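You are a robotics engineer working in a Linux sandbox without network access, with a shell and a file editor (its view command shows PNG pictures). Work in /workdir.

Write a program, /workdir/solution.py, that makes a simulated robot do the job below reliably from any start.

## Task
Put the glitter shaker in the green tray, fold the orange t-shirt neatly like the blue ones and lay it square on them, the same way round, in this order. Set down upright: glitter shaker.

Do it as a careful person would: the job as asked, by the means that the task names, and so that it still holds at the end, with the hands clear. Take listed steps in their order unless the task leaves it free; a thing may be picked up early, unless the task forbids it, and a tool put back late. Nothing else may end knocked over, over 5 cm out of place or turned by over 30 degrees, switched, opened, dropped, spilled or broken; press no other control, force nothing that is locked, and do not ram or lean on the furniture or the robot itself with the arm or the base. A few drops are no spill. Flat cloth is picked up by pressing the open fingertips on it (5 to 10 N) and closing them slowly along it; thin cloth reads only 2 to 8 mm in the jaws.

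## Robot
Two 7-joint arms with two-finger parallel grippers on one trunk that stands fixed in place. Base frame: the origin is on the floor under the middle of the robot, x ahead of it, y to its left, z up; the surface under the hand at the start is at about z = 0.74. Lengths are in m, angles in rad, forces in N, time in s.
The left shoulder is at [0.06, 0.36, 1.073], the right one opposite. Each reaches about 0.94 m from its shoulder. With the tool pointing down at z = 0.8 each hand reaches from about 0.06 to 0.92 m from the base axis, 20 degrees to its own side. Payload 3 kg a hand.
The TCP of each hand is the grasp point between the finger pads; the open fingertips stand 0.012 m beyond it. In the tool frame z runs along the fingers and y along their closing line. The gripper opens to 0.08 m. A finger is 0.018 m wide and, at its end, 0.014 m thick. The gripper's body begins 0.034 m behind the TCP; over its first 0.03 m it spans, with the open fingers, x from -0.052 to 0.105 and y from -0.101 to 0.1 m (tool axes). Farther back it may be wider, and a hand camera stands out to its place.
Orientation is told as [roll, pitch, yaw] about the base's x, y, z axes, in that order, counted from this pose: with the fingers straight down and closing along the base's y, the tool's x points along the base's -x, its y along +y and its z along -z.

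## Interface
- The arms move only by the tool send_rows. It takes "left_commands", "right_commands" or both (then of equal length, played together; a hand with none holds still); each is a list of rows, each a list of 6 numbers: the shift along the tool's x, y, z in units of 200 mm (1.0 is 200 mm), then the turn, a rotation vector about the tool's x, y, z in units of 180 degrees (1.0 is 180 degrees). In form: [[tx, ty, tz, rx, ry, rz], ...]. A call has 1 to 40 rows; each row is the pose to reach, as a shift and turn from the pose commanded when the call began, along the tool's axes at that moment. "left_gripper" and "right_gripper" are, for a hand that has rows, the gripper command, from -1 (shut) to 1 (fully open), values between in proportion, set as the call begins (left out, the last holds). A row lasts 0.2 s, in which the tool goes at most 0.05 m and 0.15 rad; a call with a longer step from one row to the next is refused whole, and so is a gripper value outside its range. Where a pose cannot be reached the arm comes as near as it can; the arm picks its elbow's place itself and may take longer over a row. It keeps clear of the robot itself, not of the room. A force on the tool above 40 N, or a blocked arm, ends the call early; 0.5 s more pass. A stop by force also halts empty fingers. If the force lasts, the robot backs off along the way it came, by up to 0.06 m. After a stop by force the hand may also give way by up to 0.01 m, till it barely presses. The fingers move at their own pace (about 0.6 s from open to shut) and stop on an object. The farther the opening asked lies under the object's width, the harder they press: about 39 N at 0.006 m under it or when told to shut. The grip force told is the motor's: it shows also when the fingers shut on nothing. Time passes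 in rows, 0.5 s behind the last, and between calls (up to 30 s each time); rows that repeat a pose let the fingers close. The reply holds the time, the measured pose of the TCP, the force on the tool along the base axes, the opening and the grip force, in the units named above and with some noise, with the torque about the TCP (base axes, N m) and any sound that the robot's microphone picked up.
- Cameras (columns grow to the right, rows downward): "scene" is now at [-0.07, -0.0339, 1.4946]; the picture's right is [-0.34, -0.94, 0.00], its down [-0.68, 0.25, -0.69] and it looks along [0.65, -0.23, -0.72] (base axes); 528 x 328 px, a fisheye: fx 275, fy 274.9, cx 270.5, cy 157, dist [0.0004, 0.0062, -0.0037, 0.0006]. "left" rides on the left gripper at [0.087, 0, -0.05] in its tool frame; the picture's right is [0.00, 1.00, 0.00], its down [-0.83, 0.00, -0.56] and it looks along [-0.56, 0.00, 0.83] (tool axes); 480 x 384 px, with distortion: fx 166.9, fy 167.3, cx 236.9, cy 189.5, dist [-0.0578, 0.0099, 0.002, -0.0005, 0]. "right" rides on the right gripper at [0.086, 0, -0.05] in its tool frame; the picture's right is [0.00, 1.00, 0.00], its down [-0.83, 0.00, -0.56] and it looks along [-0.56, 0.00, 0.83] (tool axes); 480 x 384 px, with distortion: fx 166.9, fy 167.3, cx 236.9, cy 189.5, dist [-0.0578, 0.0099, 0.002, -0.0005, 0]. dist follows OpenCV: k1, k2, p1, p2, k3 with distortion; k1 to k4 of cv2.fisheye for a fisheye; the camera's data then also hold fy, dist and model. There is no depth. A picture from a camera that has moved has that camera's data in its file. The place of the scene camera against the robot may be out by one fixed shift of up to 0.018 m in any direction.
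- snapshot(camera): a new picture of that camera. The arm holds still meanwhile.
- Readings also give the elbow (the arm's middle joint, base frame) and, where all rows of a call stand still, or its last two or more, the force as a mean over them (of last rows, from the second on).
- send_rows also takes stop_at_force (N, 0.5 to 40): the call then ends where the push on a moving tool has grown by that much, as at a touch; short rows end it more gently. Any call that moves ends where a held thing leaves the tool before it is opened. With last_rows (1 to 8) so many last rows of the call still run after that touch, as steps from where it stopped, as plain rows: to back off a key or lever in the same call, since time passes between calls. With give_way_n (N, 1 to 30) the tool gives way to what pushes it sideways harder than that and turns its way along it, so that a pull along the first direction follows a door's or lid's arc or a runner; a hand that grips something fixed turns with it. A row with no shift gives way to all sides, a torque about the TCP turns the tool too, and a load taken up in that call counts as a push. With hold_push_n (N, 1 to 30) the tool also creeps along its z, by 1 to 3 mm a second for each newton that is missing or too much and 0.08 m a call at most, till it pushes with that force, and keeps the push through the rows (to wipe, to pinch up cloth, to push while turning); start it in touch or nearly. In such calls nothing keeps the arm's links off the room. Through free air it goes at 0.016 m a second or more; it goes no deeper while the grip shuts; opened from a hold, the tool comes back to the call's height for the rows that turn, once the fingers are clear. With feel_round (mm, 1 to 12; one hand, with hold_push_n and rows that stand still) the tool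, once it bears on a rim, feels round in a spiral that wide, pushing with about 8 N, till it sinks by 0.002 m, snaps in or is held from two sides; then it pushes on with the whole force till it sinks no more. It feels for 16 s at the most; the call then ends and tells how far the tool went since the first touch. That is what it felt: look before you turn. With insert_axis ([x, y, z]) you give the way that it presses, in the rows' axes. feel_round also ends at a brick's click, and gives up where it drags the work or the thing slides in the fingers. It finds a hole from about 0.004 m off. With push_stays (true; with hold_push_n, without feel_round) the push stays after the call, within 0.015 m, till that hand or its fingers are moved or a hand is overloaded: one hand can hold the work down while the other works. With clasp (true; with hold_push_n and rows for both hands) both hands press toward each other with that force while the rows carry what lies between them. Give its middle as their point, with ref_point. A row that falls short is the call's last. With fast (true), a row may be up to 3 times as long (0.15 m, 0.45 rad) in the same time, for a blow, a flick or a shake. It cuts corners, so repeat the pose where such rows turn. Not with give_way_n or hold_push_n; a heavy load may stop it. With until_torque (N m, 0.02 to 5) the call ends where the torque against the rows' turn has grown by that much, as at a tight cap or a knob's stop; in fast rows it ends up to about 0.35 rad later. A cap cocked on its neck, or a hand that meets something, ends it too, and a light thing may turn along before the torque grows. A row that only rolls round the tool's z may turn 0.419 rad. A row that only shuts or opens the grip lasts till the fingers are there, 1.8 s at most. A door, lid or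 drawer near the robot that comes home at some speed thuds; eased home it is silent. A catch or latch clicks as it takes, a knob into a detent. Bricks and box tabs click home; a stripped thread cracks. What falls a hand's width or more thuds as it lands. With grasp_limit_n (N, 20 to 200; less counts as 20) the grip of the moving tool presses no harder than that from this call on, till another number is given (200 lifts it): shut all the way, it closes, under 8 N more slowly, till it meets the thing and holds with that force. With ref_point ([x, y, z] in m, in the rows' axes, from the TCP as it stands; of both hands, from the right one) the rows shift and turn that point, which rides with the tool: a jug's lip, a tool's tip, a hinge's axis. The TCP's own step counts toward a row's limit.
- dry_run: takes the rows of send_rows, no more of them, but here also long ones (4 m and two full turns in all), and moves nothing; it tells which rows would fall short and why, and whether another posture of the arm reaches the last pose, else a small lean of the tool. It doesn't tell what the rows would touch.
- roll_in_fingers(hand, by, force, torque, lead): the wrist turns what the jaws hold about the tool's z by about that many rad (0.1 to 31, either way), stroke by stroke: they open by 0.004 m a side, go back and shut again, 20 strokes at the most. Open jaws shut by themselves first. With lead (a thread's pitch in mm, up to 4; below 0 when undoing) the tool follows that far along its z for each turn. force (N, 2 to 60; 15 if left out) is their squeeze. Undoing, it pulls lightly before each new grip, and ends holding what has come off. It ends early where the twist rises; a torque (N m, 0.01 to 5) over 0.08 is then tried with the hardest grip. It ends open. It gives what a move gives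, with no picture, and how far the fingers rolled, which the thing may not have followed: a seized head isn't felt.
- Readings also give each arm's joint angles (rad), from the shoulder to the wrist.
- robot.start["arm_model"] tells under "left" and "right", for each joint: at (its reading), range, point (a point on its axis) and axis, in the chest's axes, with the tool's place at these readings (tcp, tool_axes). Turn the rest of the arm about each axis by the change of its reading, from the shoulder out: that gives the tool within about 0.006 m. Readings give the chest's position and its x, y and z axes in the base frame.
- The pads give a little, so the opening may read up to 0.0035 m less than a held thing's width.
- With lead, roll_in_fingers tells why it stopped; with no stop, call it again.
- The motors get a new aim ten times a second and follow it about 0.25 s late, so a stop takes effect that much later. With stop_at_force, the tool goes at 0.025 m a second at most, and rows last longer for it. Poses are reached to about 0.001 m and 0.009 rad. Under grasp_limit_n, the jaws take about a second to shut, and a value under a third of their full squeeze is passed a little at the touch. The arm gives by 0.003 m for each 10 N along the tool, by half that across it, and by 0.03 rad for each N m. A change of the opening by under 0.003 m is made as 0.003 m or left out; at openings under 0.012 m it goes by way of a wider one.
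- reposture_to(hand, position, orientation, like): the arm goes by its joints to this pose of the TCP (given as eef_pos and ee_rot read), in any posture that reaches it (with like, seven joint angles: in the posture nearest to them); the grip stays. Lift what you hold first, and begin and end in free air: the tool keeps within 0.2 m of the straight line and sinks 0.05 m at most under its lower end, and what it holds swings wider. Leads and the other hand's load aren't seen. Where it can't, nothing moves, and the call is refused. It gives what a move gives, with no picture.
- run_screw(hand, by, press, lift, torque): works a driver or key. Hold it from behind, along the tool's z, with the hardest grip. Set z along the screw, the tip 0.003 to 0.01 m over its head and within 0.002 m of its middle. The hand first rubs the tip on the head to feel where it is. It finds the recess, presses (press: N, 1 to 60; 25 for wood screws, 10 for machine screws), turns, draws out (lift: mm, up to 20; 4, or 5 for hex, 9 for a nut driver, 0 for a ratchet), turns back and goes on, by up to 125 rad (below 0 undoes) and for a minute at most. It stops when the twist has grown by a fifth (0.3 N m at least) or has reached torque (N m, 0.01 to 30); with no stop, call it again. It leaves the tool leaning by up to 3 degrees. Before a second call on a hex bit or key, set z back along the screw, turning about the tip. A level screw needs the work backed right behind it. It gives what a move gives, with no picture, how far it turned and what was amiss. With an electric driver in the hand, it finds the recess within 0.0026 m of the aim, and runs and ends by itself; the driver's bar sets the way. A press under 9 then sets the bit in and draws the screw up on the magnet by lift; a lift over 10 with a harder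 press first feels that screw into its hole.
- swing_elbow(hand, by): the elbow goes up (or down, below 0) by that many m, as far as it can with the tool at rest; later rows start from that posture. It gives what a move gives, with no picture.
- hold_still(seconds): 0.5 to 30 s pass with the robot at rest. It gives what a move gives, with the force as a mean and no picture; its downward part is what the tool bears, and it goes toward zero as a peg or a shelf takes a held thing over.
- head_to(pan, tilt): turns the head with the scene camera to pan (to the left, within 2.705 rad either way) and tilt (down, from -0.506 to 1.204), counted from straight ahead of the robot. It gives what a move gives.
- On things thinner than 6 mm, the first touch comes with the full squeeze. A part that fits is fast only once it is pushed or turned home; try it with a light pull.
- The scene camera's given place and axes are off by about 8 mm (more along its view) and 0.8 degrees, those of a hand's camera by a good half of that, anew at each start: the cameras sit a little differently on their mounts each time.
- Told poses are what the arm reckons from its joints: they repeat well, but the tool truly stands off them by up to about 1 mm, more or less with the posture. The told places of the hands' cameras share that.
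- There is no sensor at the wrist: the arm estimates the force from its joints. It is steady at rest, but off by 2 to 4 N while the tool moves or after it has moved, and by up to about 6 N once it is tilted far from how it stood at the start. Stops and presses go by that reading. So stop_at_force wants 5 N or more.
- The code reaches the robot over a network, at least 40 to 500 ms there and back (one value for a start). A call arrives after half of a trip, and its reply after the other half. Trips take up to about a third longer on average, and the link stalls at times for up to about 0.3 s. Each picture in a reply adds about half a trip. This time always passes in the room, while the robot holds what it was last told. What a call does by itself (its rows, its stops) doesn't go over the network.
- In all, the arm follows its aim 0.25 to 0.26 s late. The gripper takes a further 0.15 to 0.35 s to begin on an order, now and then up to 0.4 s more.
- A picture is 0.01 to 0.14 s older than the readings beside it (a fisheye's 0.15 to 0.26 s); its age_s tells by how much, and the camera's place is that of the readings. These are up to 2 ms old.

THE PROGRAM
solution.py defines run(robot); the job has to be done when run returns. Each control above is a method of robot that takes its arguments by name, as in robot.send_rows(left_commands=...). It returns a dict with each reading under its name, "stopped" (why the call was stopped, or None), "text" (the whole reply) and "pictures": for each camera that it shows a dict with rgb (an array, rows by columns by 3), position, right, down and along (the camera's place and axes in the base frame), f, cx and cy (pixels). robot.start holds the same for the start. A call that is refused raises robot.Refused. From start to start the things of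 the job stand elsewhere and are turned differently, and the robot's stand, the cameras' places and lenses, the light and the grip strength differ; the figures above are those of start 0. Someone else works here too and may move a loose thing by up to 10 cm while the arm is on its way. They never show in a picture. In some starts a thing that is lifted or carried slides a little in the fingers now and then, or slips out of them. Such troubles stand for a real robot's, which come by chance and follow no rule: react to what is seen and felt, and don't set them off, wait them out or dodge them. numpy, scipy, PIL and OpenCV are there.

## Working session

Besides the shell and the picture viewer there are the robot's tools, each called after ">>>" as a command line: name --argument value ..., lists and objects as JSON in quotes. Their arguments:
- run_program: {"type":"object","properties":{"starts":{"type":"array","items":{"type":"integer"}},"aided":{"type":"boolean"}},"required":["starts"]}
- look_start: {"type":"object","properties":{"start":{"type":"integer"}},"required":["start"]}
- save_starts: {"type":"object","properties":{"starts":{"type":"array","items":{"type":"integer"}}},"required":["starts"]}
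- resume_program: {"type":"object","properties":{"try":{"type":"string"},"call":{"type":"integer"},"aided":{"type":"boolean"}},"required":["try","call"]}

Start 0 reads:
clock: 0.0
left_eef_pos: [0.4562, 0.2681, 1.0785]
left_ee_rot: [0.0, 0.0, 0.0]
left_contact_force: [0.0, 0.0, 0.0]
left_ft_torque: [0.0, 0.0, 0.0]
left_grip_width: 0.08
left_finger_force: 0.1
left_joint angles: [0.093, -0.44, 0.126, 2.499, 0.061, 1.08, 0.178]
left_elbow: [-0.0011, 0.3551, 1.3939]
right_eef_pos: [0.529, -0.2086, 1.0647]
right_ee_rot: [0.0, 0.0, 0.0]
right_contact_force: [0.0, 0.0, 0.0]
right_ft_torque: [0.0, 0.0, 0.0]
right_grip_width: 0.08
right_finger_force: 0.2
right_joint angles: [0.22, -0.155, 0.089, 2.264, 0.016, 1.033, 0.3]
right_elbow: [0.0899, -0.3461, 1.398]
chest position: [-0.0001, -0.0, 1.073]
chest axes: [[1.0, 0.0, 0.0], [0.0, 1.0, 0.0], [0.0, 0.0, 1.0]]
head pan, tilt: [-0.347, 0.808]
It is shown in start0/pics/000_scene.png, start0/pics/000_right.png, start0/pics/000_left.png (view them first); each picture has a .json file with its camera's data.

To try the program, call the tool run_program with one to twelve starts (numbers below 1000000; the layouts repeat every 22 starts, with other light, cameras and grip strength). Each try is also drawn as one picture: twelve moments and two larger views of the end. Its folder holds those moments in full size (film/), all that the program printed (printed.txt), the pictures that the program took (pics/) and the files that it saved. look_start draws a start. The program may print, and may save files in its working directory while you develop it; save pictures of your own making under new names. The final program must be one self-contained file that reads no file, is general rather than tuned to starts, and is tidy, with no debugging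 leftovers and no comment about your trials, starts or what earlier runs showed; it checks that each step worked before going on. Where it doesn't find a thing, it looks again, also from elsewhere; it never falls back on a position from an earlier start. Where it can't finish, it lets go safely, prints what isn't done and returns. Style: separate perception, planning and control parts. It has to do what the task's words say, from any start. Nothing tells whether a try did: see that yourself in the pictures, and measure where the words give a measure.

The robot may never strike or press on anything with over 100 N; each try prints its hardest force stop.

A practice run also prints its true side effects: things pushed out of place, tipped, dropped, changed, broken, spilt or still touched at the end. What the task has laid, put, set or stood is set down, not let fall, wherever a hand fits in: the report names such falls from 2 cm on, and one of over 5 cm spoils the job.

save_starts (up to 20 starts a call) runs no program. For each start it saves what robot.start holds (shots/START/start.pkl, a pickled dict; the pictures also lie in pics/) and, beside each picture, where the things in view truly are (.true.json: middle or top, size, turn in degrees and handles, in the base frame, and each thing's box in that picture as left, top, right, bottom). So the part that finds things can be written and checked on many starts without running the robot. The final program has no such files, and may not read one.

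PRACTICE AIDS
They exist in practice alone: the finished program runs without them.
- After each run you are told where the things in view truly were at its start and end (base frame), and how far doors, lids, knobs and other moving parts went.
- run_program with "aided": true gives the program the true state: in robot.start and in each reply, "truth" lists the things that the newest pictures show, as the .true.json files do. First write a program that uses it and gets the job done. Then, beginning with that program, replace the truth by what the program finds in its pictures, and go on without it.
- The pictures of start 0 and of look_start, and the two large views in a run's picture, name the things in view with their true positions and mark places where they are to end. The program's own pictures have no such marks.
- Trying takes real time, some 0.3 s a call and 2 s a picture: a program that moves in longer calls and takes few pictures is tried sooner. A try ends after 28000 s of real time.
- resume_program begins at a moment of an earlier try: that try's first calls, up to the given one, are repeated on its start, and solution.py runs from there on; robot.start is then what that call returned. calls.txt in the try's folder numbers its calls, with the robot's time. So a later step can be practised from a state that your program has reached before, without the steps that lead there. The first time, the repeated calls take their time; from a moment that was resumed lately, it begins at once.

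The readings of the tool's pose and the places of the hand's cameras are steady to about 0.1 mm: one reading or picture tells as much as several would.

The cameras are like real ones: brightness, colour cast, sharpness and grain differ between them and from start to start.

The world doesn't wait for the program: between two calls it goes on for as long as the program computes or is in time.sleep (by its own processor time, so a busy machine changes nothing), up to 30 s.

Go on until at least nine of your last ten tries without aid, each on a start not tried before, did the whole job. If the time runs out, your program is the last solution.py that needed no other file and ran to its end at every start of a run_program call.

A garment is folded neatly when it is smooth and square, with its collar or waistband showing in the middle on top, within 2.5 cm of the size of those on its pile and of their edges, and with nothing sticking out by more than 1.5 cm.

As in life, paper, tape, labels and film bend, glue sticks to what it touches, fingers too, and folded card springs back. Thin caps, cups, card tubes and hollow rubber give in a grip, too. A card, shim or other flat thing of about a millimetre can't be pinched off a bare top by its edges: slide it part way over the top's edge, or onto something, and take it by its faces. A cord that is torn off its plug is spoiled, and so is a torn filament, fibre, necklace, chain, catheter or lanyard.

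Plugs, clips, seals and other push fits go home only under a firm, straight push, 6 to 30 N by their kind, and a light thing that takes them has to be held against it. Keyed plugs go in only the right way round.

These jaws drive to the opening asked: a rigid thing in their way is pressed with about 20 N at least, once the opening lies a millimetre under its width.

```bash
cd /workdir; ls -laR . | head -50; cat start0/pics/*.json; nproc; free -g; python3 -c "import cv2, scipy, numpy; print(cv2.__version__, scipy.__version__, numpy.__version__)"; python3 --version
```

```text
.:
total 16
drwxr-xr-x  4 agent agent 4096 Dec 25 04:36 .
drwxr-xr-x 22 root  root  4096 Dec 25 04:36 ..
drwxr-xr-x  2 agent agent 4096 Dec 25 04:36 pics
drwxr-xr-x  3 agent agent 4096 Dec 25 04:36 start0

./pics:
total 8
drwxr-xr-x 2 agent agent 4096 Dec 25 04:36 .
drwxr-xr-x 4 agent agent 4096 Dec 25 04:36 ..

./start0:
total 12
drwxr-xr-x 3 agent agent 4096 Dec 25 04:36 .
drwxr-xr-x 4 agent agent 4096 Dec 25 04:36 ..
drwxr-xr-x 2 agent agent 4096 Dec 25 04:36 pics

./start0/pics:
total 668
drwxr-xr-x 2 agent agent   4096 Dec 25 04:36 .
drwxr-xr-x 3 agent agent   4096 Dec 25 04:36 ..
-rw-r--r-- 1 agent agent    274 Jan  1  1970 000_left.json
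-rw-r--r-- 1 agent agent 184308 Jan  1  1970 000_left.png
-rw-r--r-- 1 agent agent    276 Jan  1  1970 000_right.json
-rw-r--r-- 1 agent agent 213075 Jan  1  1970 000_right.png
-rw-r--r-- 1 agent agent    275 Jan  1  1970 000_scene.json
-rw-r--r-- 1 agent agent 261367 Jan  1  1970 000_scene.png
{"position": [0.3692, 0.2674, 1.128], "right": [0.0007, 1.0, -0.0002], "down": [0.8277, -0.0005, 0.5611], "along": [0.5611, -0.0006, -0.8277], "f": 166.9, "cx": 236.9, "cy": 189.5, "fy": 167.3, "dist": [-0.0578, 0.0099, 0.002, -0.0005, 0], "model": "radial", "age_s": 0.033}{"position": [0.4429, -0.2089, 1.1154], "right": [0.0006, 1.0, -0.0003], "down": [0.8277, -0.0004, 0.5611], "along": [0.5611, -0.0006, -0.8277], "f": 166.9, "cx": 236.9, "cy": 189.5, "fy": 167.3, "dist": [-0.0578, 0.0099, 0.002, -0.0005, 0], "model": "radial", "age_s": 0.029}{"position": [-0.07, -0.0339, 1.4946], "right": [-0.3401, -0.9404, 0.0], "down": [-0.6801, 0.2459, -0.6906], "along": [0.6495, -0.2349, -0.7232], "f": 275.0, "cx": 270.5, "cy": 157.0, "fy": 274.9, "dist": [0.0004, 0.0062, -0.0037, 0.0006], "model": "fisheye", "age_s": 0.168}2
               total        used        free      shared  buff/cache   available
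Mem:               3           0           3           0           0           3
Swap:              0           0           0
4.12.0 1.16.1 2.3.5
Python 3.13.15
```

View /workdir/start0/pics/000_scene.png

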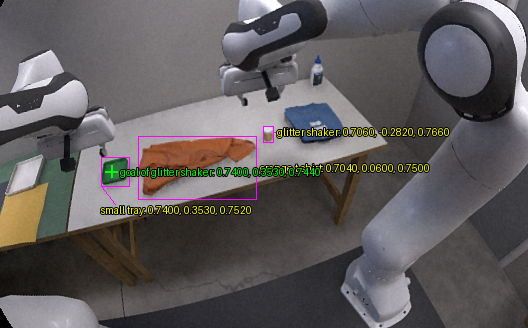

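View /workdir/start0/pics/000_right.png

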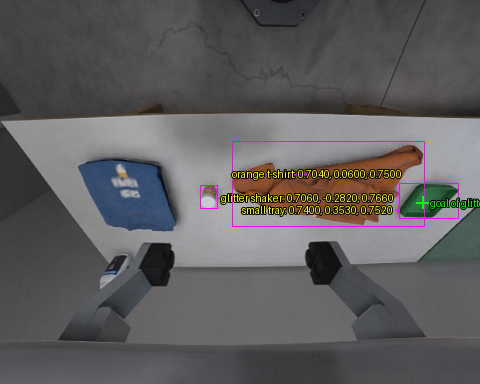

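View /workdir/start0/pics/000_left.png

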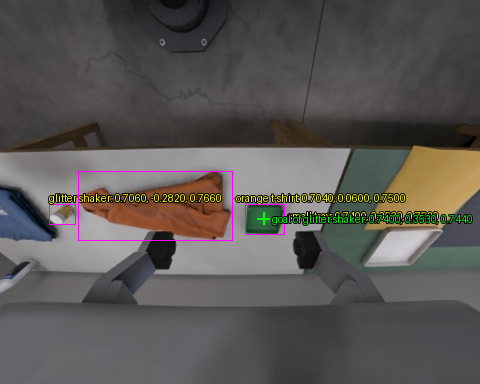

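>>> save_starts --starts '[0,1,2,3,4,5,6,7,8,9,10,11,12,13,14,15,16,17,18,19]'

```text
shots/0: start.pkl, pics/000_scene.true.json, pics/000_right.true.json, pics/000_left.true.json
shots/1: start.pkl, pics/000_scene.true.json, pics/000_right.true.json, pics/000_left.true.json
shots/2: start.pkl, pics/000_scene.true.json, pics/000_right.true.json, pics/000_left.true.json
shots/3: start.pkl, pics/000_scene.true.json, pics/000_right.true.json, pics/000_left.true.json
shots/4: start.pkl, pics/000_scene.true.json, pics/000_right.true.json, pics/000_left.true.json
shots/5: start.pkl, pics/000_scene.true.json, pics/000_right.true.json, pics/000_left.true.json
shots/6: start.pkl, pics/000_scene.true.json, pics/000_right.true.json, pics/000_left.true.json
shots/7: start.pkl, pics/000_scene.true.json, pics/000_right.true.json, pics/000_left.true.json
shots/8: start.pkl, pics/000_scene.true.json, pics/000_right.true.json, pics/000_left.true.json
shots/9: start.pkl, pics/000_scene.true.json, pics/000_right.true.json, pics/000_left.true.json
shots/10: start.pkl, pics/000_scene.true.json, pics/000_right.true.json, pics/000_left.true.json
shots/11: start.pkl, pics/000_scene.true.json, pics/000_right.true.json, pics/000_left.true.json
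shots/12: start.pkl, pics/000_scene.true.json, pics/000_right.true.json, pics/000_left.true.json
shots/13: start.pkl, pics/000_scene.true.json, pics/000_right.true.json, pics/000_left.true.json
shots/14: start.pkl, pics/000_scene.true.json, pics/000_right.true.json, pics/000_left.true.json
shots/15: start.pkl, pics/000_scene.true.json, pics/000_right.true.json, pics/000_left.true.json
shots/16: start.pkl, pics/000_scene.true.json, pics/000_right.true.json, pics/000_left.true.json
shots/17: start.pkl, pics/000_scene.true.json, pics/000_right.true.json, pics/000_left.true.json
shots/18: start.pkl, pics/000_scene.true.json, pics/000_right.true.json, pics/000_left.true.json
shots/19: start.pkl, pics/000_scene.true.json, pics/000_right.true.json, pics/000_left.true.json
```

>>> look_start --start 1

```text
clock: 0.0
left_eef_pos: [0.4517, 0.3111, 1.0542]
left_ee_rot: [-0.002, 0.0, 0.005]
left_contact_force: [0.0, 0.0, 0.0]
left_ft_torque: [0.0, 0.0, 0.0]
left_grip_width: 0.08
left_finger_force: 0.1
left_joint angles: [0.063, -0.45, 0.058, 2.576, 0.031, 1.016, 0.103]
left_elbow: [-0.0041, 0.3592, 1.3927]
right_eef_pos: [0.5795, -0.1334, 1.0138]
right_ee_rot: [0.0, 0.002, 0.0]
right_contact_force: [0.0, 0.0, 0.0]
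right_ft_torque: [0.0, 0.0, 0.0]
right_grip_width: 0.08
right_finger_force: 0.1
right_joint angles: [0.326, 0.117, 0.087, 2.073, -0.012, 0.951, 0.419]
right_elbow: [0.1702, -0.3152, 1.3771]
chest position: [-0.0, 0.0002, 1.0731]
chest axes: [[1.0, 0.0, 0.0], [0.0, 1.0, 0.0], [0.0, 0.0, 1.0]]
head pan, tilt: [-0.15, 0.848]
pictures: runs/002_start1/pics/000_scene.png, runs/002_start1/pics/000_right.png, runs/002_start1/pics/000_left.png
```

>>> save_starts --starts '[20,21,22,23,24,25,26,27,28,29,30,31,32,33,34,35,36,37,38,39]'

```text
shots/20: start.pkl, pics/000_scene.true.json, pics/000_right.true.json, pics/000_left.true.json
shots/21: start.pkl, pics/000_scene.true.json, pics/000_right.true.json, pics/000_left.true.json
shots/22: start.pkl, pics/000_scene.true.json, pics/000_right.true.json, pics/000_left.true.json
shots/23: start.pkl, pics/000_scene.true.json, pics/000_right.true.json, pics/000_left.true.json
shots/24: start.pkl, pics/000_scene.true.json, pics/000_right.true.json, pics/000_left.true.json
shots/25: start.pkl, pics/000_scene.true.json, pics/000_right.true.json, pics/000_left.true.json
shots/26: start.pkl, pics/000_scene.true.json, pics/000_right.true.json, pics/000_left.true.json
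shots/27: start.pkl, pics/000_scene.true.json, pics/000_right.true.json, pics/000_left.true.json
shots/28: start.pkl, pics/000_scene.true.json, pics/000_right.true.json, pics/000_left.true.json
shots/29: start.pkl, pics/000_scene.true.json, pics/000_right.true.json, pics/000_left.true.json
shots/30: start.pkl, pics/000_scene.true.json, pics/000_right.true.json, pics/000_left.true.json
shots/31: start.pkl, pics/000_scene.true.json, pics/000_right.true.json, pics/000_left.true.json
shots/32: start.pkl, pics/000_scene.true.json, pics/000_right.true.json, pics/000_left.true.json
shots/33: start.pkl, pics/000_scene.true.json, pics/000_right.true.json, pics/000_left.true.json
shots/34: start.pkl, pics/000_scene.true.json, pics/000_right.true.json, pics/000_left.true.json
shots/35: start.pkl, pics/000_scene.true.json, pics/000_right.true.json, pics/000_left.true.json
shots/36: start.pkl, pics/000_scene.true.json, pics/000_right.true.json, pics/000_left.true.json
shots/37: start.pkl, pics/000_scene.true.json, pics/000_right.true.json, pics/000_left.true.json
shots/38: start.pkl, pics/000_scene.true.json, pics/000_right.true.json, pics/000_left.true.json
shots/39: start.pkl, pics/000_scene.true.json, pics/000_right.true.json, pics/000_left.true.json
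```

```bash
cd /workdir; ls shots/0 shots/0/pics; cat shots/0/pics/*.true.json; python3 -c "
import pickle
d=pickle.load(open('shots/0/start.pkl','rb'))
for k,v in d.items():
    if k=='pictures':
        for c,p in v.items(): print(c,{kk:(vv if kk!='rgb' else vv.shape) for kk,vv in p.items()})
    else: print(k,':',v)
"
```

```text
shots/0:
pics
start.pkl

shots/0/pics:
000_left.json
000_left.png
000_left.true.json
000_right.json
000_right.png
000_right.true.json
000_scene.json
000_scene.png
000_scene.true.json
{"time_s": 0.0, "things": [{"name": "glitter shaker", "centre": [0.706, -0.282, 0.766], "size": [0.038, 0.038, 0.052], "yaw": 119.0, "tilt": 0, "foot_top_z": [0.74, 0.792], "box": [49, 204, 75, 224]}, {"name": "green tray", "top": [0.74, 0.353, 0.744], "size": [0.1, 0.1], "yaw": -93.0}, {"name": "orange t-shirt", "centre": [0.704, 0.06, 0.75], "corners": [[0.812, 0.22, 0.765], [0.581, 0.225, 0.758], [0.644, -0.203, 0.759], [0.721, -0.195, 0.748]], "top_z": 0.784, "own_corners": [[0.644, 0.157, 0.767], [0.622, 0.117, 0.742], [0.71, 0.245, 0.758], [0.664, -0.209, 0.741]], "lies_open": 0.42, "neck": [0.67, -0.019, 0.772], "box": [78, 171, 232, 240]}, {"name": "small tray", "centre": [0.74, 0.353, 0.752], "size": [0.11, 0.11, 0.025], "yaw": -93.0, "tilt": 0, "foot_top_z": [0.74, 0.765], "box": [245, 204, 284, 234]}]}{"time_s": 0.0, "things": [{"name": "glitter shaker", "centre": [0.706, -0.282, 0.766], "size": [0.038, 0.038, 0.052], "yaw": 119.0, "tilt": 0, "foot_top_z": [0.74, 0.792], "box": [200, 185, 217, 208]}, {"name": "green tray", "top": [0.74, 0.353, 0.744], "size": [0.1, 0.1], "yaw": -93.0}, {"name": "orange t-shirt", "centre": [0.704, 0.06, 0.75], "corners": [[0.812, 0.22, 0.765], [0.581, 0.225, 0.758], [0.644, -0.203, 0.759], [0.721, -0.195, 0.748]], "top_z":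 0.784, "own_corners": [[0.644, 0.157, 0.767], [0.622, 0.117, 0.742], [0.71, 0.245, 0.758], [0.664, -0.209, 0.741]], "lies_open": 0.42, "neck": [0.67, -0.019, 0.772], "box": [232, 141, 424, 226]}, {"name": "small tray", "centre": [0.74, 0.353, 0.752], "size": [0.11, 0.11, 0.025], "yaw": -93.0, "tilt": 0, "foot_top_z": [0.74, 0.765], "box": [399, 183, 458, 218]}]}{"time_s": 0.0, "things": [{"name": "glitter shaker", "centre": [0.706, -0.282, 0.766], "size": [0.038, 0.038, 0.052], "yaw": 119.0, "tilt": 0, "foot_top_z": [0.74, 0.792], "box": [263, 126, 273, 142]}, {"name": "green tray", "top": [0.74, 0.353, 0.744], "size": [0.1, 0.1], "yaw": -93.0}, {"name": "orange t-shirt", "centre": [0.704, 0.06, 0.75], "corners": [[0.812, 0.22, 0.765], [0.581, 0.225, 0.758], [0.644, -0.203, 0.759], [0.721, -0.195, 0.748]], "top_z": 0.784, "own_corners": [[0.644, 0.157, 0.767], [0.622, 0.117, 0.742], [0.71, 0.245, 0.758], [0.664, -0.209, 0.741]], "lies_open": 0.42, "neck": [0.67, -0.019, 0.772], "box": [138, 136, 256, 199]}, {"name": "small tray", "centre": [0.74, 0.353, 0.752], "size": [0.11, 0.11, 0.025], "yaw": -93.0, "tilt": 0, "foot_top_z": [0.74, 0.765], "box": [101, 157, 129, 186]}]}stopped : None
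text : clock: 0.0
left_eef_pos: [0.4562, 0.2681, 1.0785]
left_ee_rot: [0.0, 0.0, 0.0]
left_contact_force: [0.0, 0.0, 0.0]
left_ft_torque: [0.0, 0.0, 0.0]
left_grip_width: 0.08
left_finger_force: 0.1
left_joint angles: [0.093, -0.44, 0.126, 2.499, 0.061, 1.08, 0.178]
left_elbow: [-0.0011, 0.3551, 1.3939]
right_eef_pos: [0.529, -0.2086, 1.0647]
right_ee_rot: [0.0, 0.0, 0.0]
right_contact_force: [0.0, 0.0, 0.0]
right_ft_torque: [0.0, 0.0, 0.0]
right_grip_width: 0.08
right_finger_force: 0.2
right_joint angles: [0.22, -0.155, 0.089, 2.264, 0.016, 1.033, 0.3]
right_elbow: [0.0899, -0.3461, 1.398]
chest position: [-0.0001, -0.0, 1.073]
chest axes: [[1.0, 0.0, 0.0], [0.0, 1.0, 0.0], [0.0, 0.0, 1.0]]
head pan, tilt: [-0.347, 0.808]
clock : 0.0
left_eef_pos : [0.4562, 0.2681, 1.0785]
left_ee_rot : [0.0, 0.0, 0.0]
left_contact_force : [0.0, 0.0, 0.0]
left_ft_torque : [0.0, 0.0, 0.0]
left_grip_width : 0.08
left_finger_force : 0.1
left_joint angles : [0.093, -0.44, 0.126, 2.499, 0.061, 1.08, 0.178]
left_elbow : [-0.0011, 0.3551, 1.3939]
right_eef_pos : [0.529, -0.2086, 1.0647]
right_ee_rot : [0.0, 0.0, 0.0]
right_contact_force : [0.0, 0.0, 0.0]
right_ft_torque : [0.0, 0.0, 0.0]
right_grip_width : 0.08
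right_finger_force : 0.2
right_joint angles : [0.22, -0.155, 0.089, 2.264, 0.016, 1.033, 0.3]
right_elbow : [0.0899, -0.3461, 1.398]
chest position : [-0.0001, -0.0, 1.073]
chest axes : [[1.0, 0.0, 0.0], [0.0, 1.0, 0.0], [0.0, 0.0, 1.0]]
head pan, tilt : [-0.347, 0.808]
scene {'position': array([-0.07  , -0.0339,  1.4946]), 'right': array([-0.3401, -0.9404,  0.    ]), 'down': array([-0.6801,  0.2459, -0.6906]), 'along': array([ 0.6495, -0.2349, -0.7232]), 'f': 275.0, 'cx': 270.5, 'cy': 157.0, 'fy': 274.9, 'dist': array([ 0.0004,  0.0062, -0.0037,  0.0006]), 'model': 'fisheye', 'age_s': 0.168, 'rgb': (328, 528, 3)}
right {'position': array([ 0.4429, -0.2089,  1.1154]), 'right': array([ 6.e-04,  1.e+00, -3.e-04]), 'down': array([ 8.277e-01, -4.000e-04,  5.611e-01]), 'along': array([ 5.611e-01, -6.000e-04, -8.277e-01]), 'f': 166.9, 'cx': 236.9, 'cy': 189.5, 'fy': 167.3, 'dist': array([-0.0578,  0.0099,  0.002 , -0.0005,  0.    ]), 'model': 'radial', 'age_s': 0.029, 'rgb': (384, 480, 3)}
left {'position': array([0.3692, 0.2674, 1.128 ]), 'right': array([ 7.e-04,  1.e+00, -2.e-04]), 'down': array([ 8.277e-01, -5.000e-04,  5.611e-01]), 'along': array([ 5.611e-01, -6.000e-04, -8.277e-01]), 'f': 166.9, 'cx': 236.9, 'cy': 189.5, 'fy': 167.3, 'dist': array([-0.0578,  0.0099,  0.002 , -0.0005,  0.    ]), 'model': 'radial', 'age_s': 0.033, 'rgb': (384, 480, 3)}
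arm_model : {'left': {'at': [0.09233, -0.43947, 0.12601, 2.49861, 0.06056, 1.08018, 0.17785], 'range': [[-2.86234, 2.86234], [-1.72788, 1.72788], [-2.86234, 2.86234], [0.10472, 3.03687], [-2.86234, 2.86234], [-0.57596, 3.12414], [-3.64774, 2.07694]], 'point': [[0.06, 0.36, 0.0], [0.06, 0.36, 0.0], [-0.0739, 0.3724, 0.286], [-0.0011, 0.3553, 0.3208], [0.3696, 0.2835, 0.2125], [0.3696, 0.2835, 0.2125], [0.4562, 0.268, 0.1055]], 'axis': [[0.0, 0.0, -1.0], [0.0922, 0.9957, 0.0], [0.4237, -0.0392, -0.905], [0.2047, 0.9774, 0.0534], [-0.8681, 0.156, 0.4712], [0.1769, 0.9842, 0.0], [0.0, 0.0, 1.0]], 'slides': [False, False, False, False, False, False, False], 'tcp': [0.4562, 0.268, 0.0055], 'tool_axes': [[-1.0, 0.0, 0.0], [0.0, 1.0, 0.0], [0.0, 0.0, -1.0]]}, 'right': {'at': [0.21991, -0.15481, 0.08936, 2.26369, 0.01606, 1.03254, 0.29985], 'range': [[-2.86234, 2.86234], [-1.72788, 1.72788], [-2.86234, 2.86234], [0.10472, 3.03687], [-2.86234, 2.86234], [-0.57596, 3.12414], [-3.64774, 2.07694]], 'point': [[0.06, -0.36, 0.0], [0.06, -0.36, 0.0], [0.0124, -0.3706, 0.3122], [0.0901, -0.3457, 0.3249], [0.445, -0.2346, 0.1988], [0.445, -0.2346, 0.1988], [0.5291, -0.2086, 0.0917]], 'axis': [[0.0, 0.0, 1.0], [-0.2182, 0.9759, 0.0], [-0.1505, -0.0336, 0.988], [-0.3033, 0.9528, -0.0137], [0.8201, 0.2536, -0.5129], [-0.2954, 0.9554, 0.0], [-0.0004, -0.0001, -1.0]], 'slides': [False, False, False, False, False, False, False], 'tcp': [0.529, -0.2086, -0.0083], 'tool_axes': [[-1.0, -0.0001, 0.0004], [-0.0001, 1.0, -0.0001], [-0.0004, -0.0001, -1.0]]}}
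```

View /workdir/runs/002_start1/pics/000_scene.png

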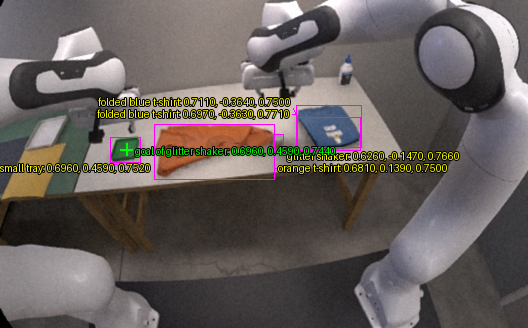

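```bash
cd /workdir; mkdir -p tmp; cat > tmp/mont.py <<'E'
import pickle,cv2,numpy as np,json
for cam in ['scene','right','left']:
  for part,rng in enumerate([range(0,12),range(12,24)]):
    ims=[]
    for s in rng:
        d=pickle.load(open(f'shots/{s}/start.pkl','rb'))
        im=d['pictures'][cam]['rgb'][...,::-1].copy()
        im=cv2.resize(im,(528,328)) if cam=='scene' else im[60:320]
        cv2.putText(im,str(s),(5,20),0,0.7,(0,255,255),2)
        ims.append(im)
    rows=[np.hstack(ims[i:i+3]) for i in range(0,12,3)]
    cv2.imwrite(f'tmp/m_{cam}{part}.png',np.vstack(rows))
for s in range(0,24):
    seen={}
    for cam in ['scene','right','left']:
        t=json.load(open(f'shots/{s}/pics/000_{cam}.true.json'))
        for th in t['things']:
            th.pop('box',None)
            seen[(th['name'],str(th.get('centre')))]=th
    print('==',s)
    for th in seen.values():
        if th['name']!='small tray': print('  ',json.dumps(th))
E
python3 tmp/mont.py
```

```text
== 0
   {"name": "glitter shaker", "centre": [0.706, -0.282, 0.766], "size": [0.038, 0.038, 0.052], "yaw": 119.0, "tilt": 0, "foot_top_z": [0.74, 0.792]}
   {"name": "green tray", "top": [0.74, 0.353, 0.744], "size": [0.1, 0.1], "yaw": -93.0}
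   {"name": "orange t-shirt", "centre": [0.704, 0.06, 0.75], "corners": [[0.812, 0.22, 0.765], [0.581, 0.225, 0.758], [0.644, -0.203, 0.759], [0.721, -0.195, 0.748]], "top_z": 0.784, "own_corners": [[0.644, 0.157, 0.767], [0.622, 0.117, 0.742], [0.71, 0.245, 0.758], [0.664, -0.209, 0.741]], "lies_open": 0.42, "neck": [0.67, -0.019, 0.772]}
== 1
   {"name": "glitter shaker", "centre": [0.626, -0.147, 0.766], "size": [0.038, 0.038, 0.052], "yaw": 40.0, "tilt": 0, "foot_top_z": [0.74, 0.792]}
   {"name": "green tray", "top": [0.696, 0.459, 0.744], "size": [0.1, 0.1], "yaw": -90.0}
   {"name": "orange t-shirt", "centre": [0.681, 0.139, 0.75], "corners": [[0.774, 0.308, 0.765], [0.544, 0.293, 0.758], [0.645, -0.128, 0.759], [0.72, -0.114, 0.748]], "top_z": 0.784, "own_corners": [[0.613, 0.23, 0.767], [0.594, 0.188, 0.742], [0.671, 0.324, 0.757], [0.665, -0.133, 0.741]], "lies_open": 0.42, "neck": [0.654, 0.058, 0.772]}
   {"name": "folded blue t-shirt", "centre": [0.697, -0.363, 0.771], "size": [0.215, 0.244, 0.021], "yaw": -82.0, "tilt": 0, "foot_top_z": [0.761, 0.781]}
   {"name": "folded blue t-shirt", "centre": [0.711, -0.364, 0.75], "size": [0.215, 0.244, 0.021], "yaw": -85.0, "tilt": 0, "foot_top_z": [0.738, 0.762]}
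== 2
   {"name": "glitter shaker", "centre": [0.601, -0.095, 0.766], "size": [0.038, 0.038, 0.052], "yaw": 126.0, "tilt": 0, "foot_top_z": [0.74, 0.792]}
   {"name": "green tray", "top": [0.816, 0.404, 0.744], "size": [0.1, 0.1], "yaw": -93.0}
   {"name": "orange t-shirt", "centre": [0.703, 0.163, 0.75], "corners": [[0.806, 0.326, 0.765], [0.575, 0.323, 0.758], [0.652, -0.103, 0.759], [0.729, -0.092, 0.748]], "top_z": 0.784, "own_corners": [[0.64, 0.257, 0.767], [0.619, 0.216, 0.742], [0.704, 0.347, 0.758], [0.672, -0.108, 0.741]], "lies_open": 0.42, "neck": [0.672, 0.083, 0.772]}
   {"name": "folded blue t-shirt", "centre": [0.715, -0.383, 0.771], "size": [0.215, 0.244, 0.021], "yaw": -82.0, "tilt": 0, "foot_top_z": [0.761, 0.781]}
   {"name": "folded blue t-shirt", "centre": [0.728, -0.383, 0.75], "size": [0.215, 0.244, 0.021], "yaw": -84.0, "tilt": 0, "foot_top_z": [0.738, 0.762]}
== 3
   {"name": "glitter shaker", "centre": [0.651, -0.239, 0.766], "size": [0.038, 0.038, 0.052], "yaw": -115.0, "tilt": 0, "foot_top_z": [0.74, 0.792]}
   {"name": "green tray", "top": [0.706, 0.353, 0.744], "size": [0.1, 0.1], "yaw": -100.0}
   {"name": "orange t-shirt", "centre": [0.744, 0.058, 0.75], "corners": [[0.853, 0.218, 0.765], [0.622, 0.224, 0.758], [0.683, -0.205, 0.759], [0.76, -0.197, 0.748]], "top_z": 0.784, "own_corners": [[0.685, 0.155, 0.767], [0.662, 0.115, 0.742], [0.752, 0.243, 0.758], [0.703, -0.211, 0.741]], "lies_open": 0.42, "neck": [0.71, -0.021, 0.772]}
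   {"name": "folded blue t-shirt", "centre": [0.81, -0.46, 0.771], "size": [0.215, 0.244, 0.021], "yaw": -93.0, "tilt": 0, "foot_top_z": [0.761, 0.781]}
== 4
   {"name": "glitter shaker", "centre": [0.614, -0.151, 0.766], "size": [0.038, 0.038, 0.052], "yaw": -164.0, "tilt": 0, "foot_top_z": [0.74, 0.792]}
   {"name": "green tray", "top": [0.773, 0.347, 0.744], "size": [0.1, 0.1], "yaw": -77.0}
   {"name": "orange t-shirt", "centre": [0.79, 0.103, 0.75], "corners": [[0.912, 0.253, 0.765], [0.682, 0.278, 0.758], [0.709, -0.154, 0.759], [0.786, -0.153, 0.748]], "top_z": 0.784, "own_corners": [[0.739, 0.204, 0.767], [0.713, 0.166, 0.742], [0.813, 0.286, 0.758], [0.728, -0.162, 0.741]], "lies_open": 0.42, "neck": [0.75, 0.027, 0.772]}
   {"name": "folded blue t-shirt", "centre": [0.77, -0.452, 0.771], "size": [0.215, 0.244, 0.021], "yaw": -61.0, "tilt": 0, "foot_top_z": [0.761, 0.781]}
   {"name": "folded blue t-shirt", "centre": [0.782, -0.453, 0.75], "size": [0.215, 0.244, 0.021], "yaw": -64.0, "tilt": 0, "foot_top_z": [0.738, 0.762]}
== 5
   {"name": "glitter shaker", "centre": [0.62, -0.21, 0.766], "size": [0.038, 0.038, 0.052], "yaw": -159.0, "tilt": 0, "foot_top_z": [0.74, 0.792]}
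   {"name": "green tray", "top": [0.716, 0.352, 0.744], "size": [0.1, 0.1], "yaw": -115.0}
   {"name": "orange t-shirt", "centre": [0.713, 0.041, 0.75], "corners": [[0.809, 0.209, 0.765], [0.579, 0.196, 0.758], [0.674, -0.226, 0.759], [0.75, -0.212, 0.748]], "top_z": 0.784, "own_corners": [[0.647, 0.133, 0.767], [0.627, 0.091, 0.742], [0.706, 0.226, 0.758], [0.694, -0.231, 0.741]], "lies_open": 0.42, "neck": [0.686, -0.04, 0.772]}
   {"name": "folded blue t-shirt", "centre": [0.832, -0.44, 0.771], "size": [0.215, 0.244, 0.021], "yaw": -86.0, "tilt": 0, "foot_top_z": [0.761, 0.781]}
   {"name": "folded blue t-shirt", "centre": [0.844, -0.445, 0.75], "size": [0.215, 0.244, 0.021], "yaw": -89.0, "tilt": 0, "foot_top_z": [0.738, 0.762]}
== 6
   {"name": "glitter shaker", "centre": [0.662, -0.22, 0.766], "size": [0.038, 0.038, 0.052], "yaw": 36.0, "tilt": 0, "foot_top_z": [0.74, 0.792]}
   {"name": "green tray", "top": [0.736, 0.392, 0.744], "size": [0.1, 0.1], "yaw": -91.0}
   {"name": "orange t-shirt", "centre": [0.785, 0.103, 0.75], "corners": [[0.882, 0.27, 0.765], [0.652, 0.259, 0.758], [0.744, -0.164, 0.759], [0.82, -0.15, 0.748]], "top_z": 0.784, "own_corners": [[0.719, 0.195, 0.767], [0.7, 0.154, 0.742], [0.779, 0.288, 0.758], [0.765, -0.169, 0.741]], "lies_open": 0.42, "neck": [0.758, 0.022, 0.772]}
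== 7
   {"name": "glitter shaker", "centre": [0.628, -0.2, 0.766], "size": [0.038, 0.038, 0.052], "yaw": -127.0, "tilt": 0, "foot_top_z": [0.74, 0.792]}
   {"name": "green tray", "top": [0.749, 0.37, 0.744], "size": [0.1, 0.1], "yaw": -69.0}
   {"name": "orange t-shirt", "centre": [0.815, 0.041, 0.75], "corners": [[0.905, 0.212, 0.765], [0.675, 0.192, 0.758], [0.784, -0.227, 0.759], [0.859, -0.211, 0.748]], "top_z": 0.783, "own_corners": [[0.745, 0.131, 0.767], [0.727, 0.089, 0.742], [0.802, 0.226, 0.758], [0.804, -0.231, 0.741]], "lies_open": 0.42, "neck": [0.79, -0.041, 0.772]}
   {"name": "folded blue t-shirt", "centre": [0.714, -0.446, 0.771], "size": [0.215, 0.244, 0.021], "yaw": -91.0, "tilt": 0, "foot_top_z": [0.761, 0.781]}
   {"name": "folded blue t-shirt", "centre": [0.724, -0.455, 0.75], "size": [0.215, 0.244, 0.021], "yaw": -94.0, "tilt": 0, "foot_top_z": [0.738, 0.762]}
== 8
   {"name": "glitter shaker", "centre": [0.596, -0.227, 0.766], "size": [0.038, 0.038, 0.052], "yaw": -88.0, "tilt": 0, "foot_top_z": [0.74, 0.792]}
   {"name": "green tray", "top": [0.737, 0.363, 0.744], "size": [0.1, 0.1], "yaw": -104.0}
   {"name": "orange t-shirt", "centre": [0.788, 0.057, 0.75], "corners": [[0.87, 0.232, 0.765], [0.641, 0.201, 0.758], [0.769, -0.213, 0.759], [0.844, -0.193, 0.748]], "top_z": 0.784, "own_corners": [[0.714, 0.143, 0.767], [0.698, 0.1, 0.742], [0.766, 0.24, 0.758], [0.79, -0.216, 0.741]], "lies_open": 0.42, "neck": [0.767, -0.026, 0.772]}
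   {"name": "folded blue t-shirt", "centre": [0.677, -0.481, 0.771], "size": [0.215, 0.244, 0.021], "yaw": -78.0, "tilt": 0, "foot_top_z": [0.761, 0.781]}
   {"name": "folded blue t-shirt", "centre": [0.691, -0.48, 0.75], "size": [0.215, 0.244, 0.021], "yaw": -81.0, "tilt": 0, "foot_top_z": [0.738, 0.762]}
== 9
   {"name": "glitter shaker", "centre": [0.795, -0.336, 0.766], "size": [0.038, 0.038, 0.052], "yaw": 140.0, "tilt": 0, "foot_top_z": [0.74, 0.792]}
   {"name": "green tray", "top": [0.691, 0.269, 0.744], "size": [0.1, 0.1], "yaw": -60.0}
   {"name": "orange t-shirt", "centre": [0.772, -0.007, 0.75], "corners": [[0.867, 0.161, 0.765], [0.637, 0.148, 0.758], [0.734, -0.274, 0.759], [0.81, -0.26, 0.748]], "top_z": 0.784, "own_corners": [[0.705, 0.084, 0.767], [0.686, 0.043, 0.742], [0.764, 0.178, 0.758], [0.754, -0.279, 0.741]], "lies_open": 0.42, "neck": [0.745, -0.088, 0.772]}
   {"name": "folded blue t-shirt", "centre": [0.768, -0.55, 0.771], "size": [0.215, 0.244, 0.021], "yaw": -63.0, "tilt": 0, "foot_top_z": [0.761, 0.781]}
== 10
   {"name": "glitter shaker", "centre": [0.734, -0.351, 0.766], "size": [0.038, 0.038, 0.052], "yaw": 2.0, "tilt": 0, "foot_top_z": [0.74, 0.792]}
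   {"name": "green tray", "top": [0.616, 0.283, 0.744], "size": [0.1, 0.1], "yaw": -90.0}
   {"name": "orange t-shirt", "centre": [0.725, -0.001, 0.75], "corners": [[0.833, 0.159, 0.765], [0.602, 0.164, 0.758], [0.665, -0.264, 0.76], [0.742, -0.256, 0.748]], "top_z": 0.784, "own_corners": [[0.665, 0.096, 0.767], [0.643, 0.056, 0.742], [0.732, 0.184, 0.758], [0.685, -0.27, 0.741]], "lies_open": 0.42, "neck": [0.691, -0.08, 0.772]}
== 11
   {"name": "glitter shaker", "centre": [0.636, -0.3, 0.766], "size": [0.038, 0.038, 0.052], "yaw": 109.0, "tilt": 0, "foot_top_z": [0.74, 0.792]}
   {"name": "green tray", "top": [0.789, 0.354, 0.744], "size": [0.1, 0.1], "yaw": -108.0}
   {"name": "orange t-shirt", "centre": [0.71, 0.067, 0.75], "corners": [[0.8, 0.238, 0.765], [0.57, 0.218, 0.758], [0.679, -0.201, 0.759], [0.754, -0.185, 0.748]], "top_z": 0.783, "own_corners": [[0.64, 0.157, 0.767], [0.622, 0.115, 0.742], [0.697, 0.252, 0.758], [0.699, -0.205, 0.741]], "lies_open": 0.42, "neck": [0.685, -0.015, 0.772]}
   {"name": "folded blue t-shirt", "centre": [0.676, -0.474, 0.771], "size": [0.215, 0.244, 0.021], "yaw": -82.0, "tilt": 0, "foot_top_z": [0.761, 0.781]}
   {"name": "folded blue t-shirt", "centre": [0.69, -0.475, 0.75], "size": [0.215, 0.244, 0.021], "yaw": -84.0, "tilt": 0, "foot_top_z": [0.738, 0.762]}
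== 12
   {"name": "glitter shaker", "centre": [0.647, -0.236, 0.766], "size": [0.038, 0.038, 0.052], "yaw": -32.0, "tilt": 0, "foot_top_z": [0.74, 0.792]}
   {"name": "green tray", "top": [0.719, 0.327, 0.744], "size": [0.1, 0.1], "yaw": -82.0}
   {"name": "orange t-shirt", "centre": [0.766, 0.045, 0.75], "corners": [[0.867, 0.209, 0.765], [0.636, 0.204, 0.758], [0.717, -0.221, 0.759], [0.794, -0.21, 0.748]], "top_z": 0.784, "own_corners": [[0.702, 0.139, 0.767], [0.681, 0.098, 0.742], [0.765, 0.229, 0.758], [0.737, -0.226, 0.741]], "lies_open": 0.42, "neck": [0.736, -0.036, 0.772]}
   {"name": "folded blue t-shirt", "centre": [0.769, -0.462, 0.771], "size": [0.215, 0.244, 0.021], "yaw": -97.0, "tilt": 0, "foot_top_z": [0.761, 0.781]}
   {"name": "folded blue t-shirt", "centre": [0.778, -0.477, 0.75], "size": [0.215, 0.244, 0.021], "yaw": -99.0, "tilt": 0, "foot_top_z": [0.738, 0.762]}
== 13
   {"name": "glitter shaker", "centre": [0.63, -0.32, 0.766], "size": [0.038, 0.038, 0.052], "yaw": 38.0, "tilt": 0, "foot_top_z": [0.74, 0.792]}
   {"name": "green tray", "top": [0.758, 0.342, 0.744], "size": [0.1, 0.1], "yaw": -78.0}
   {"name": "orange t-shirt", "centre": [0.726, 0.051, 0.75], "corners": [[0.823, 0.218, 0.765], [0.592, 0.207, 0.758], [0.684, -0.216, 0.759], [0.76, -0.203, 0.748]], "top_z": 0.784, "own_corners": [[0.66, 0.143, 0.767], [0.64, 0.102, 0.742], [0.72, 0.236, 0.758], [0.704, -0.221, 0.741]], "lies_open": 0.42, "neck": [0.698, -0.03, 0.772]}
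   {"name": "folded blue t-shirt", "centre": [0.748, -0.5, 0.771], "size": [0.215, 0.244, 0.021], "yaw": -102.0, "tilt": 0, "foot_top_z": [0.761, 0.781]}
   {"name": "folded blue t-shirt", "centre": [0.756, -0.514, 0.75], "size": [0.215, 0.244, 0.021], "yaw": -105.0, "tilt": 0, "foot_top_z": [0.738, 0.762]}
== 14
   {"name": "glitter shaker", "centre": [0.788, -0.342, 0.766], "size": [0.038, 0.038, 0.052], "yaw": 146.0, "tilt": 0, "foot_top_z": [0.74, 0.792]}
   {"name": "green tray", "top": [0.68, 0.333, 0.744], "size": [0.1, 0.1], "yaw": -52.0}
   {"name": "orange t-shirt", "centre": [0.808, 0.06, 0.75], "corners": [[0.901, 0.23, 0.765], [0.67, 0.213, 0.758], [0.774, -0.208, 0.759], [0.85, -0.192, 0.748]], "top_z": 0.784, "own_corners": [[0.74, 0.151, 0.767], [0.721, 0.109, 0.742], [0.797, 0.245, 0.758], [0.795, -0.212, 0.741]], "lies_open": 0.42, "neck": [0.783, -0.021, 0.772]}
   {"name": "folded blue t-shirt", "centre": [0.78, -0.501, 0.771], "size": [0.215, 0.244, 0.021], "yaw": -89.0, "tilt": 0, "foot_top_z": [0.761, 0.781]}
== 15
   {"name": "glitter shaker", "centre": [0.67, -0.227, 0.766], "size": [0.038, 0.038, 0.052], "yaw": 88.0, "tilt": 0, "foot_top_z": [0.74, 0.792]}
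   {"name": "green tray", "top": [0.793, 0.328, 0.744], "size": [0.1, 0.1], "yaw": -62.0}
   {"name": "orange t-shirt", "centre": [0.76, 0.047, 0.75], "corners": [[0.869, 0.207, 0.765], [0.638, 0.213, 0.758], [0.699, -0.216, 0.759], [0.776, -0.208, 0.748]], "top_z": 0.784, "own_corners": [[0.701, 0.144, 0.767], [0.678, 0.104, 0.742], [0.768, 0.232, 0.758], [0.719, -0.222, 0.741]], "lies_open": 0.42, "neck": [0.726, -0.032, 0.772]}
== 16
   {"name": "glitter shaker", "centre": [0.596, -0.2, 0.766], "size": [0.038, 0.038, 0.052], "yaw": 52.0, "tilt": 0, "foot_top_z": [0.74, 0.792]}
   {"name": "green tray", "top": [0.792, 0.428, 0.744], "size": [0.1, 0.1], "yaw": -126.0}
   {"name": "orange t-shirt", "centre": [0.759, 0.162, 0.75], "corners": [[0.856, 0.329, 0.765], [0.626, 0.318, 0.758], [0.718, -0.105, 0.759], [0.794, -0.091, 0.748]], "top_z": 0.784, "own_corners": [[0.693, 0.254, 0.767], [0.674, 0.213, 0.742], [0.753, 0.347, 0.758], [0.739, -0.11, 0.741]], "lies_open": 0.42, "neck": [0.732, 0.081, 0.772]}
== 17
   {"name": "glitter shaker", "centre": [0.695, -0.235, 0.766], "size": [0.038, 0.038, 0.052], "yaw": 15.0, "tilt": 0, "foot_top_z": [0.74, 0.792]}
   {"name": "green tray", "top": [0.652, 0.351, 0.744], "size": [0.1, 0.1], "yaw": -92.0}
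   {"name": "orange t-shirt", "centre": [0.754, 0.089, 0.75], "corners": [[0.862, 0.249, 0.765], [0.631, 0.254, 0.758], [0.694, -0.174, 0.759], [0.771, -0.166, 0.748]], "top_z": 0.784, "own_corners": [[0.694, 0.186, 0.767], [0.672, 0.146, 0.742], [0.761, 0.274, 0.758], [0.714, -0.18, 0.741]], "lies_open": 0.42, "neck": [0.72, 0.01, 0.772]}
   {"name": "folded blue t-shirt", "centre": [0.757, -0.425, 0.771], "size": [0.215, 0.244, 0.021], "yaw": -104.0, "tilt": 0, "foot_top_z": [0.761, 0.781]}
   {"name": "folded blue t-shirt", "centre": [0.764, -0.438, 0.75], "size": [0.215, 0.244, 0.021], "yaw": -106.0, "tilt": 0, "foot_top_z": [0.738, 0.762]}
== 18
   {"name": "glitter shaker", "centre": [0.729, -0.305, 0.766], "size": [0.038, 0.038, 0.052], "yaw": -120.0, "tilt": 0, "foot_top_z": [0.74, 0.792]}
   {"name": "green tray", "top": [0.743, 0.315, 0.744], "size": [0.1, 0.1], "yaw": -118.0}
   {"name": "orange t-shirt", "centre": [0.704, 0.048, 0.75], "corners": [[0.818, 0.203, 0.765], [0.588, 0.218, 0.758], [0.633, -0.213, 0.759], [0.71, -0.208, 0.748]], "top_z": 0.784, "own_corners": [[0.648, 0.146, 0.767], [0.624, 0.108, 0.742], [0.718, 0.232, 0.758], [0.653, -0.22, 0.741]], "lies_open": 0.42, "neck": [0.667, -0.03, 0.772]}
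   {"name": "folded blue t-shirt", "centre": [0.684, -0.468, 0.771], "size": [0.215, 0.244, 0.021], "yaw": -96.0, "tilt": 0, "foot_top_z": [0.761, 0.781]}
   {"name": "folded blue t-shirt", "centre": [0.693, -0.482, 0.75], "size": [0.215, 0.244, 0.021], "yaw": -99.0, "tilt": 0, "foot_top_z": [0.738, 0.762]}
== 19
   {"name": "glitter shaker", "centre": [0.66, -0.283, 0.766], "size": [0.038, 0.038, 0.052], "yaw": 158.0, "tilt": 0, "foot_top_z": [0.74, 0.792]}
   {"name": "green tray", "top": [0.773, 0.348, 0.744], "size": [0.1, 0.1], "yaw": -77.0}
   {"name": "orange t-shirt", "centre": [0.781, 0.059, 0.75], "corners": [[0.881, 0.224, 0.765], [0.651, 0.217, 0.758], [0.735, -0.207, 0.759], [0.811, -0.195, 0.748]], "top_z": 0.784, "own_corners": [[0.717, 0.152, 0.767], [0.696, 0.111, 0.742], [0.779, 0.243, 0.758], [0.755, -0.212, 0.741]], "lies_open": 0.42, "neck": [0.752, -0.022, 0.772]}
   {"name": "folded blue t-shirt", "centre": [0.737, -0.477, 0.771], "size": [0.215, 0.244, 0.021], "yaw": -113.0, "tilt": 0, "foot_top_z": [0.761, 0.781]}
   {"name": "folded blue t-shirt", "centre": [0.743, -0.485, 0.75], "size": [0.215, 0.244, 0.021], "yaw": -115.0, "tilt": 0, "foot_top_z": [0.738, 0.762]}
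== 20
   {"name": "glitter shaker", "centre": [0.631, -0.247, 0.766], "size": [0.038, 0.038, 0.052], "yaw": 143.0, "tilt": 0, "foot_top_z": [0.74, 0.792]}
   {"name": "green tray", "top": [0.761, 0.285, 0.744], "size": [0.1, 0.1], "yaw": -55.0}
   {"name": "orange t-shirt", "centre": [0.688, 0.012, 0.75], "corners": [[0.776, 0.184, 0.765], [0.546, 0.16, 0.758], [0.661, -0.257, 0.759], [0.737, -0.24, 0.748]], "top_z": 0.784, "own_corners": [[0.617, 0.1, 0.767], [0.599, 0.058, 0.742], [0.672, 0.195, 0.758], [0.682, -0.261, 0.741]], "lies_open": 0.42, "neck": [0.665, -0.071, 0.772]}
== 21
   {"name": "glitter shaker", "centre": [0.656, -0.312, 0.766], "size": [0.038, 0.038, 0.052], "yaw": -108.0, "tilt": 0, "foot_top_z": [0.74, 0.792]}
   {"name": "green tray", "top": [0.818, 0.237, 0.744], "size": [0.1, 0.1], "yaw": -81.0}
   {"name": "orange t-shirt", "centre": [0.74, -0.038, 0.75], "corners": [[0.84, 0.128, 0.765], [0.609, 0.12, 0.758], [0.695, -0.304, 0.759], [0.771, -0.292, 0.748]], "top_z": 0.784, "own_corners": [[0.675, 0.055, 0.767], [0.655, 0.014, 0.742], [0.737, 0.146, 0.758], [0.715, -0.309, 0.741]], "lies_open": 0.42, "neck": [0.711, -0.119, 0.772]}
   {"name": "folded blue t-shirt", "centre": [0.786, -0.478, 0.771], "size": [0.215, 0.244, 0.021], "yaw": -91.0, "tilt": 0, "foot_top_z": [0.761, 0.781]}
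   {"name": "folded blue t-shirt", "centre": [0.796, -0.488, 0.75], "size": [0.215, 0.244, 0.021], "yaw": -94.0, "tilt": 0, "foot_top_z": [0.738, 0.762]}
== 22
   {"name": "glitter shaker", "centre": [0.706, -0.282, 0.766], "size": [0.038, 0.038, 0.052], "yaw": 119.0, "tilt": 0, "foot_top_z": [0.74, 0.792]}
   {"name": "green tray", "top": [0.74, 0.353, 0.744], "size": [0.1, 0.1], "yaw": -93.0}
   {"name": "orange t-shirt", "centre": [0.704, 0.06, 0.75], "corners": [[0.812, 0.22, 0.765], [0.581, 0.225, 0.758], [0.644, -0.203, 0.759], [0.721, -0.195, 0.748]], "top_z": 0.784, "own_corners": [[0.644, 0.157, 0.767], [0.622, 0.117, 0.742], [0.71, 0.245, 0.758], [0.664, -0.209, 0.741]], "lies_open": 0.42, "neck": [0.67, -0.019, 0.772]}
== 23
   {"name": "glitter shaker", "centre": [0.626, -0.147, 0.766], "size": [0.038, 0.038, 0.052], "yaw": 40.0, "tilt": 0, "foot_top_z": [0.74, 0.792]}
   {"name": "green tray", "top": [0.696, 0.459, 0.744], "size": [0.1, 0.1], "yaw": -90.0}
   {"name": "orange t-shirt", "centre": [0.681, 0.139, 0.75], "corners": [[0.774, 0.308, 0.765], [0.544, 0.293, 0.758], [0.645, -0.128, 0.759], [0.72, -0.114, 0.748]], "top_z": 0.784, "own_corners": [[0.613, 0.23, 0.767], [0.594, 0.188, 0.742], [0.671, 0.324, 0.757], [0.665, -0.133, 0.741]], "lies_open": 0.42, "neck": [0.654, 0.058, 0.772]}
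   {"name": "folded blue t-shirt", "centre": [0.697, -0.363, 0.771], "size": [0.215, 0.244, 0.021], "yaw": -82.0, "tilt": 0, "foot_top_z": [0.761, 0.781]}
```

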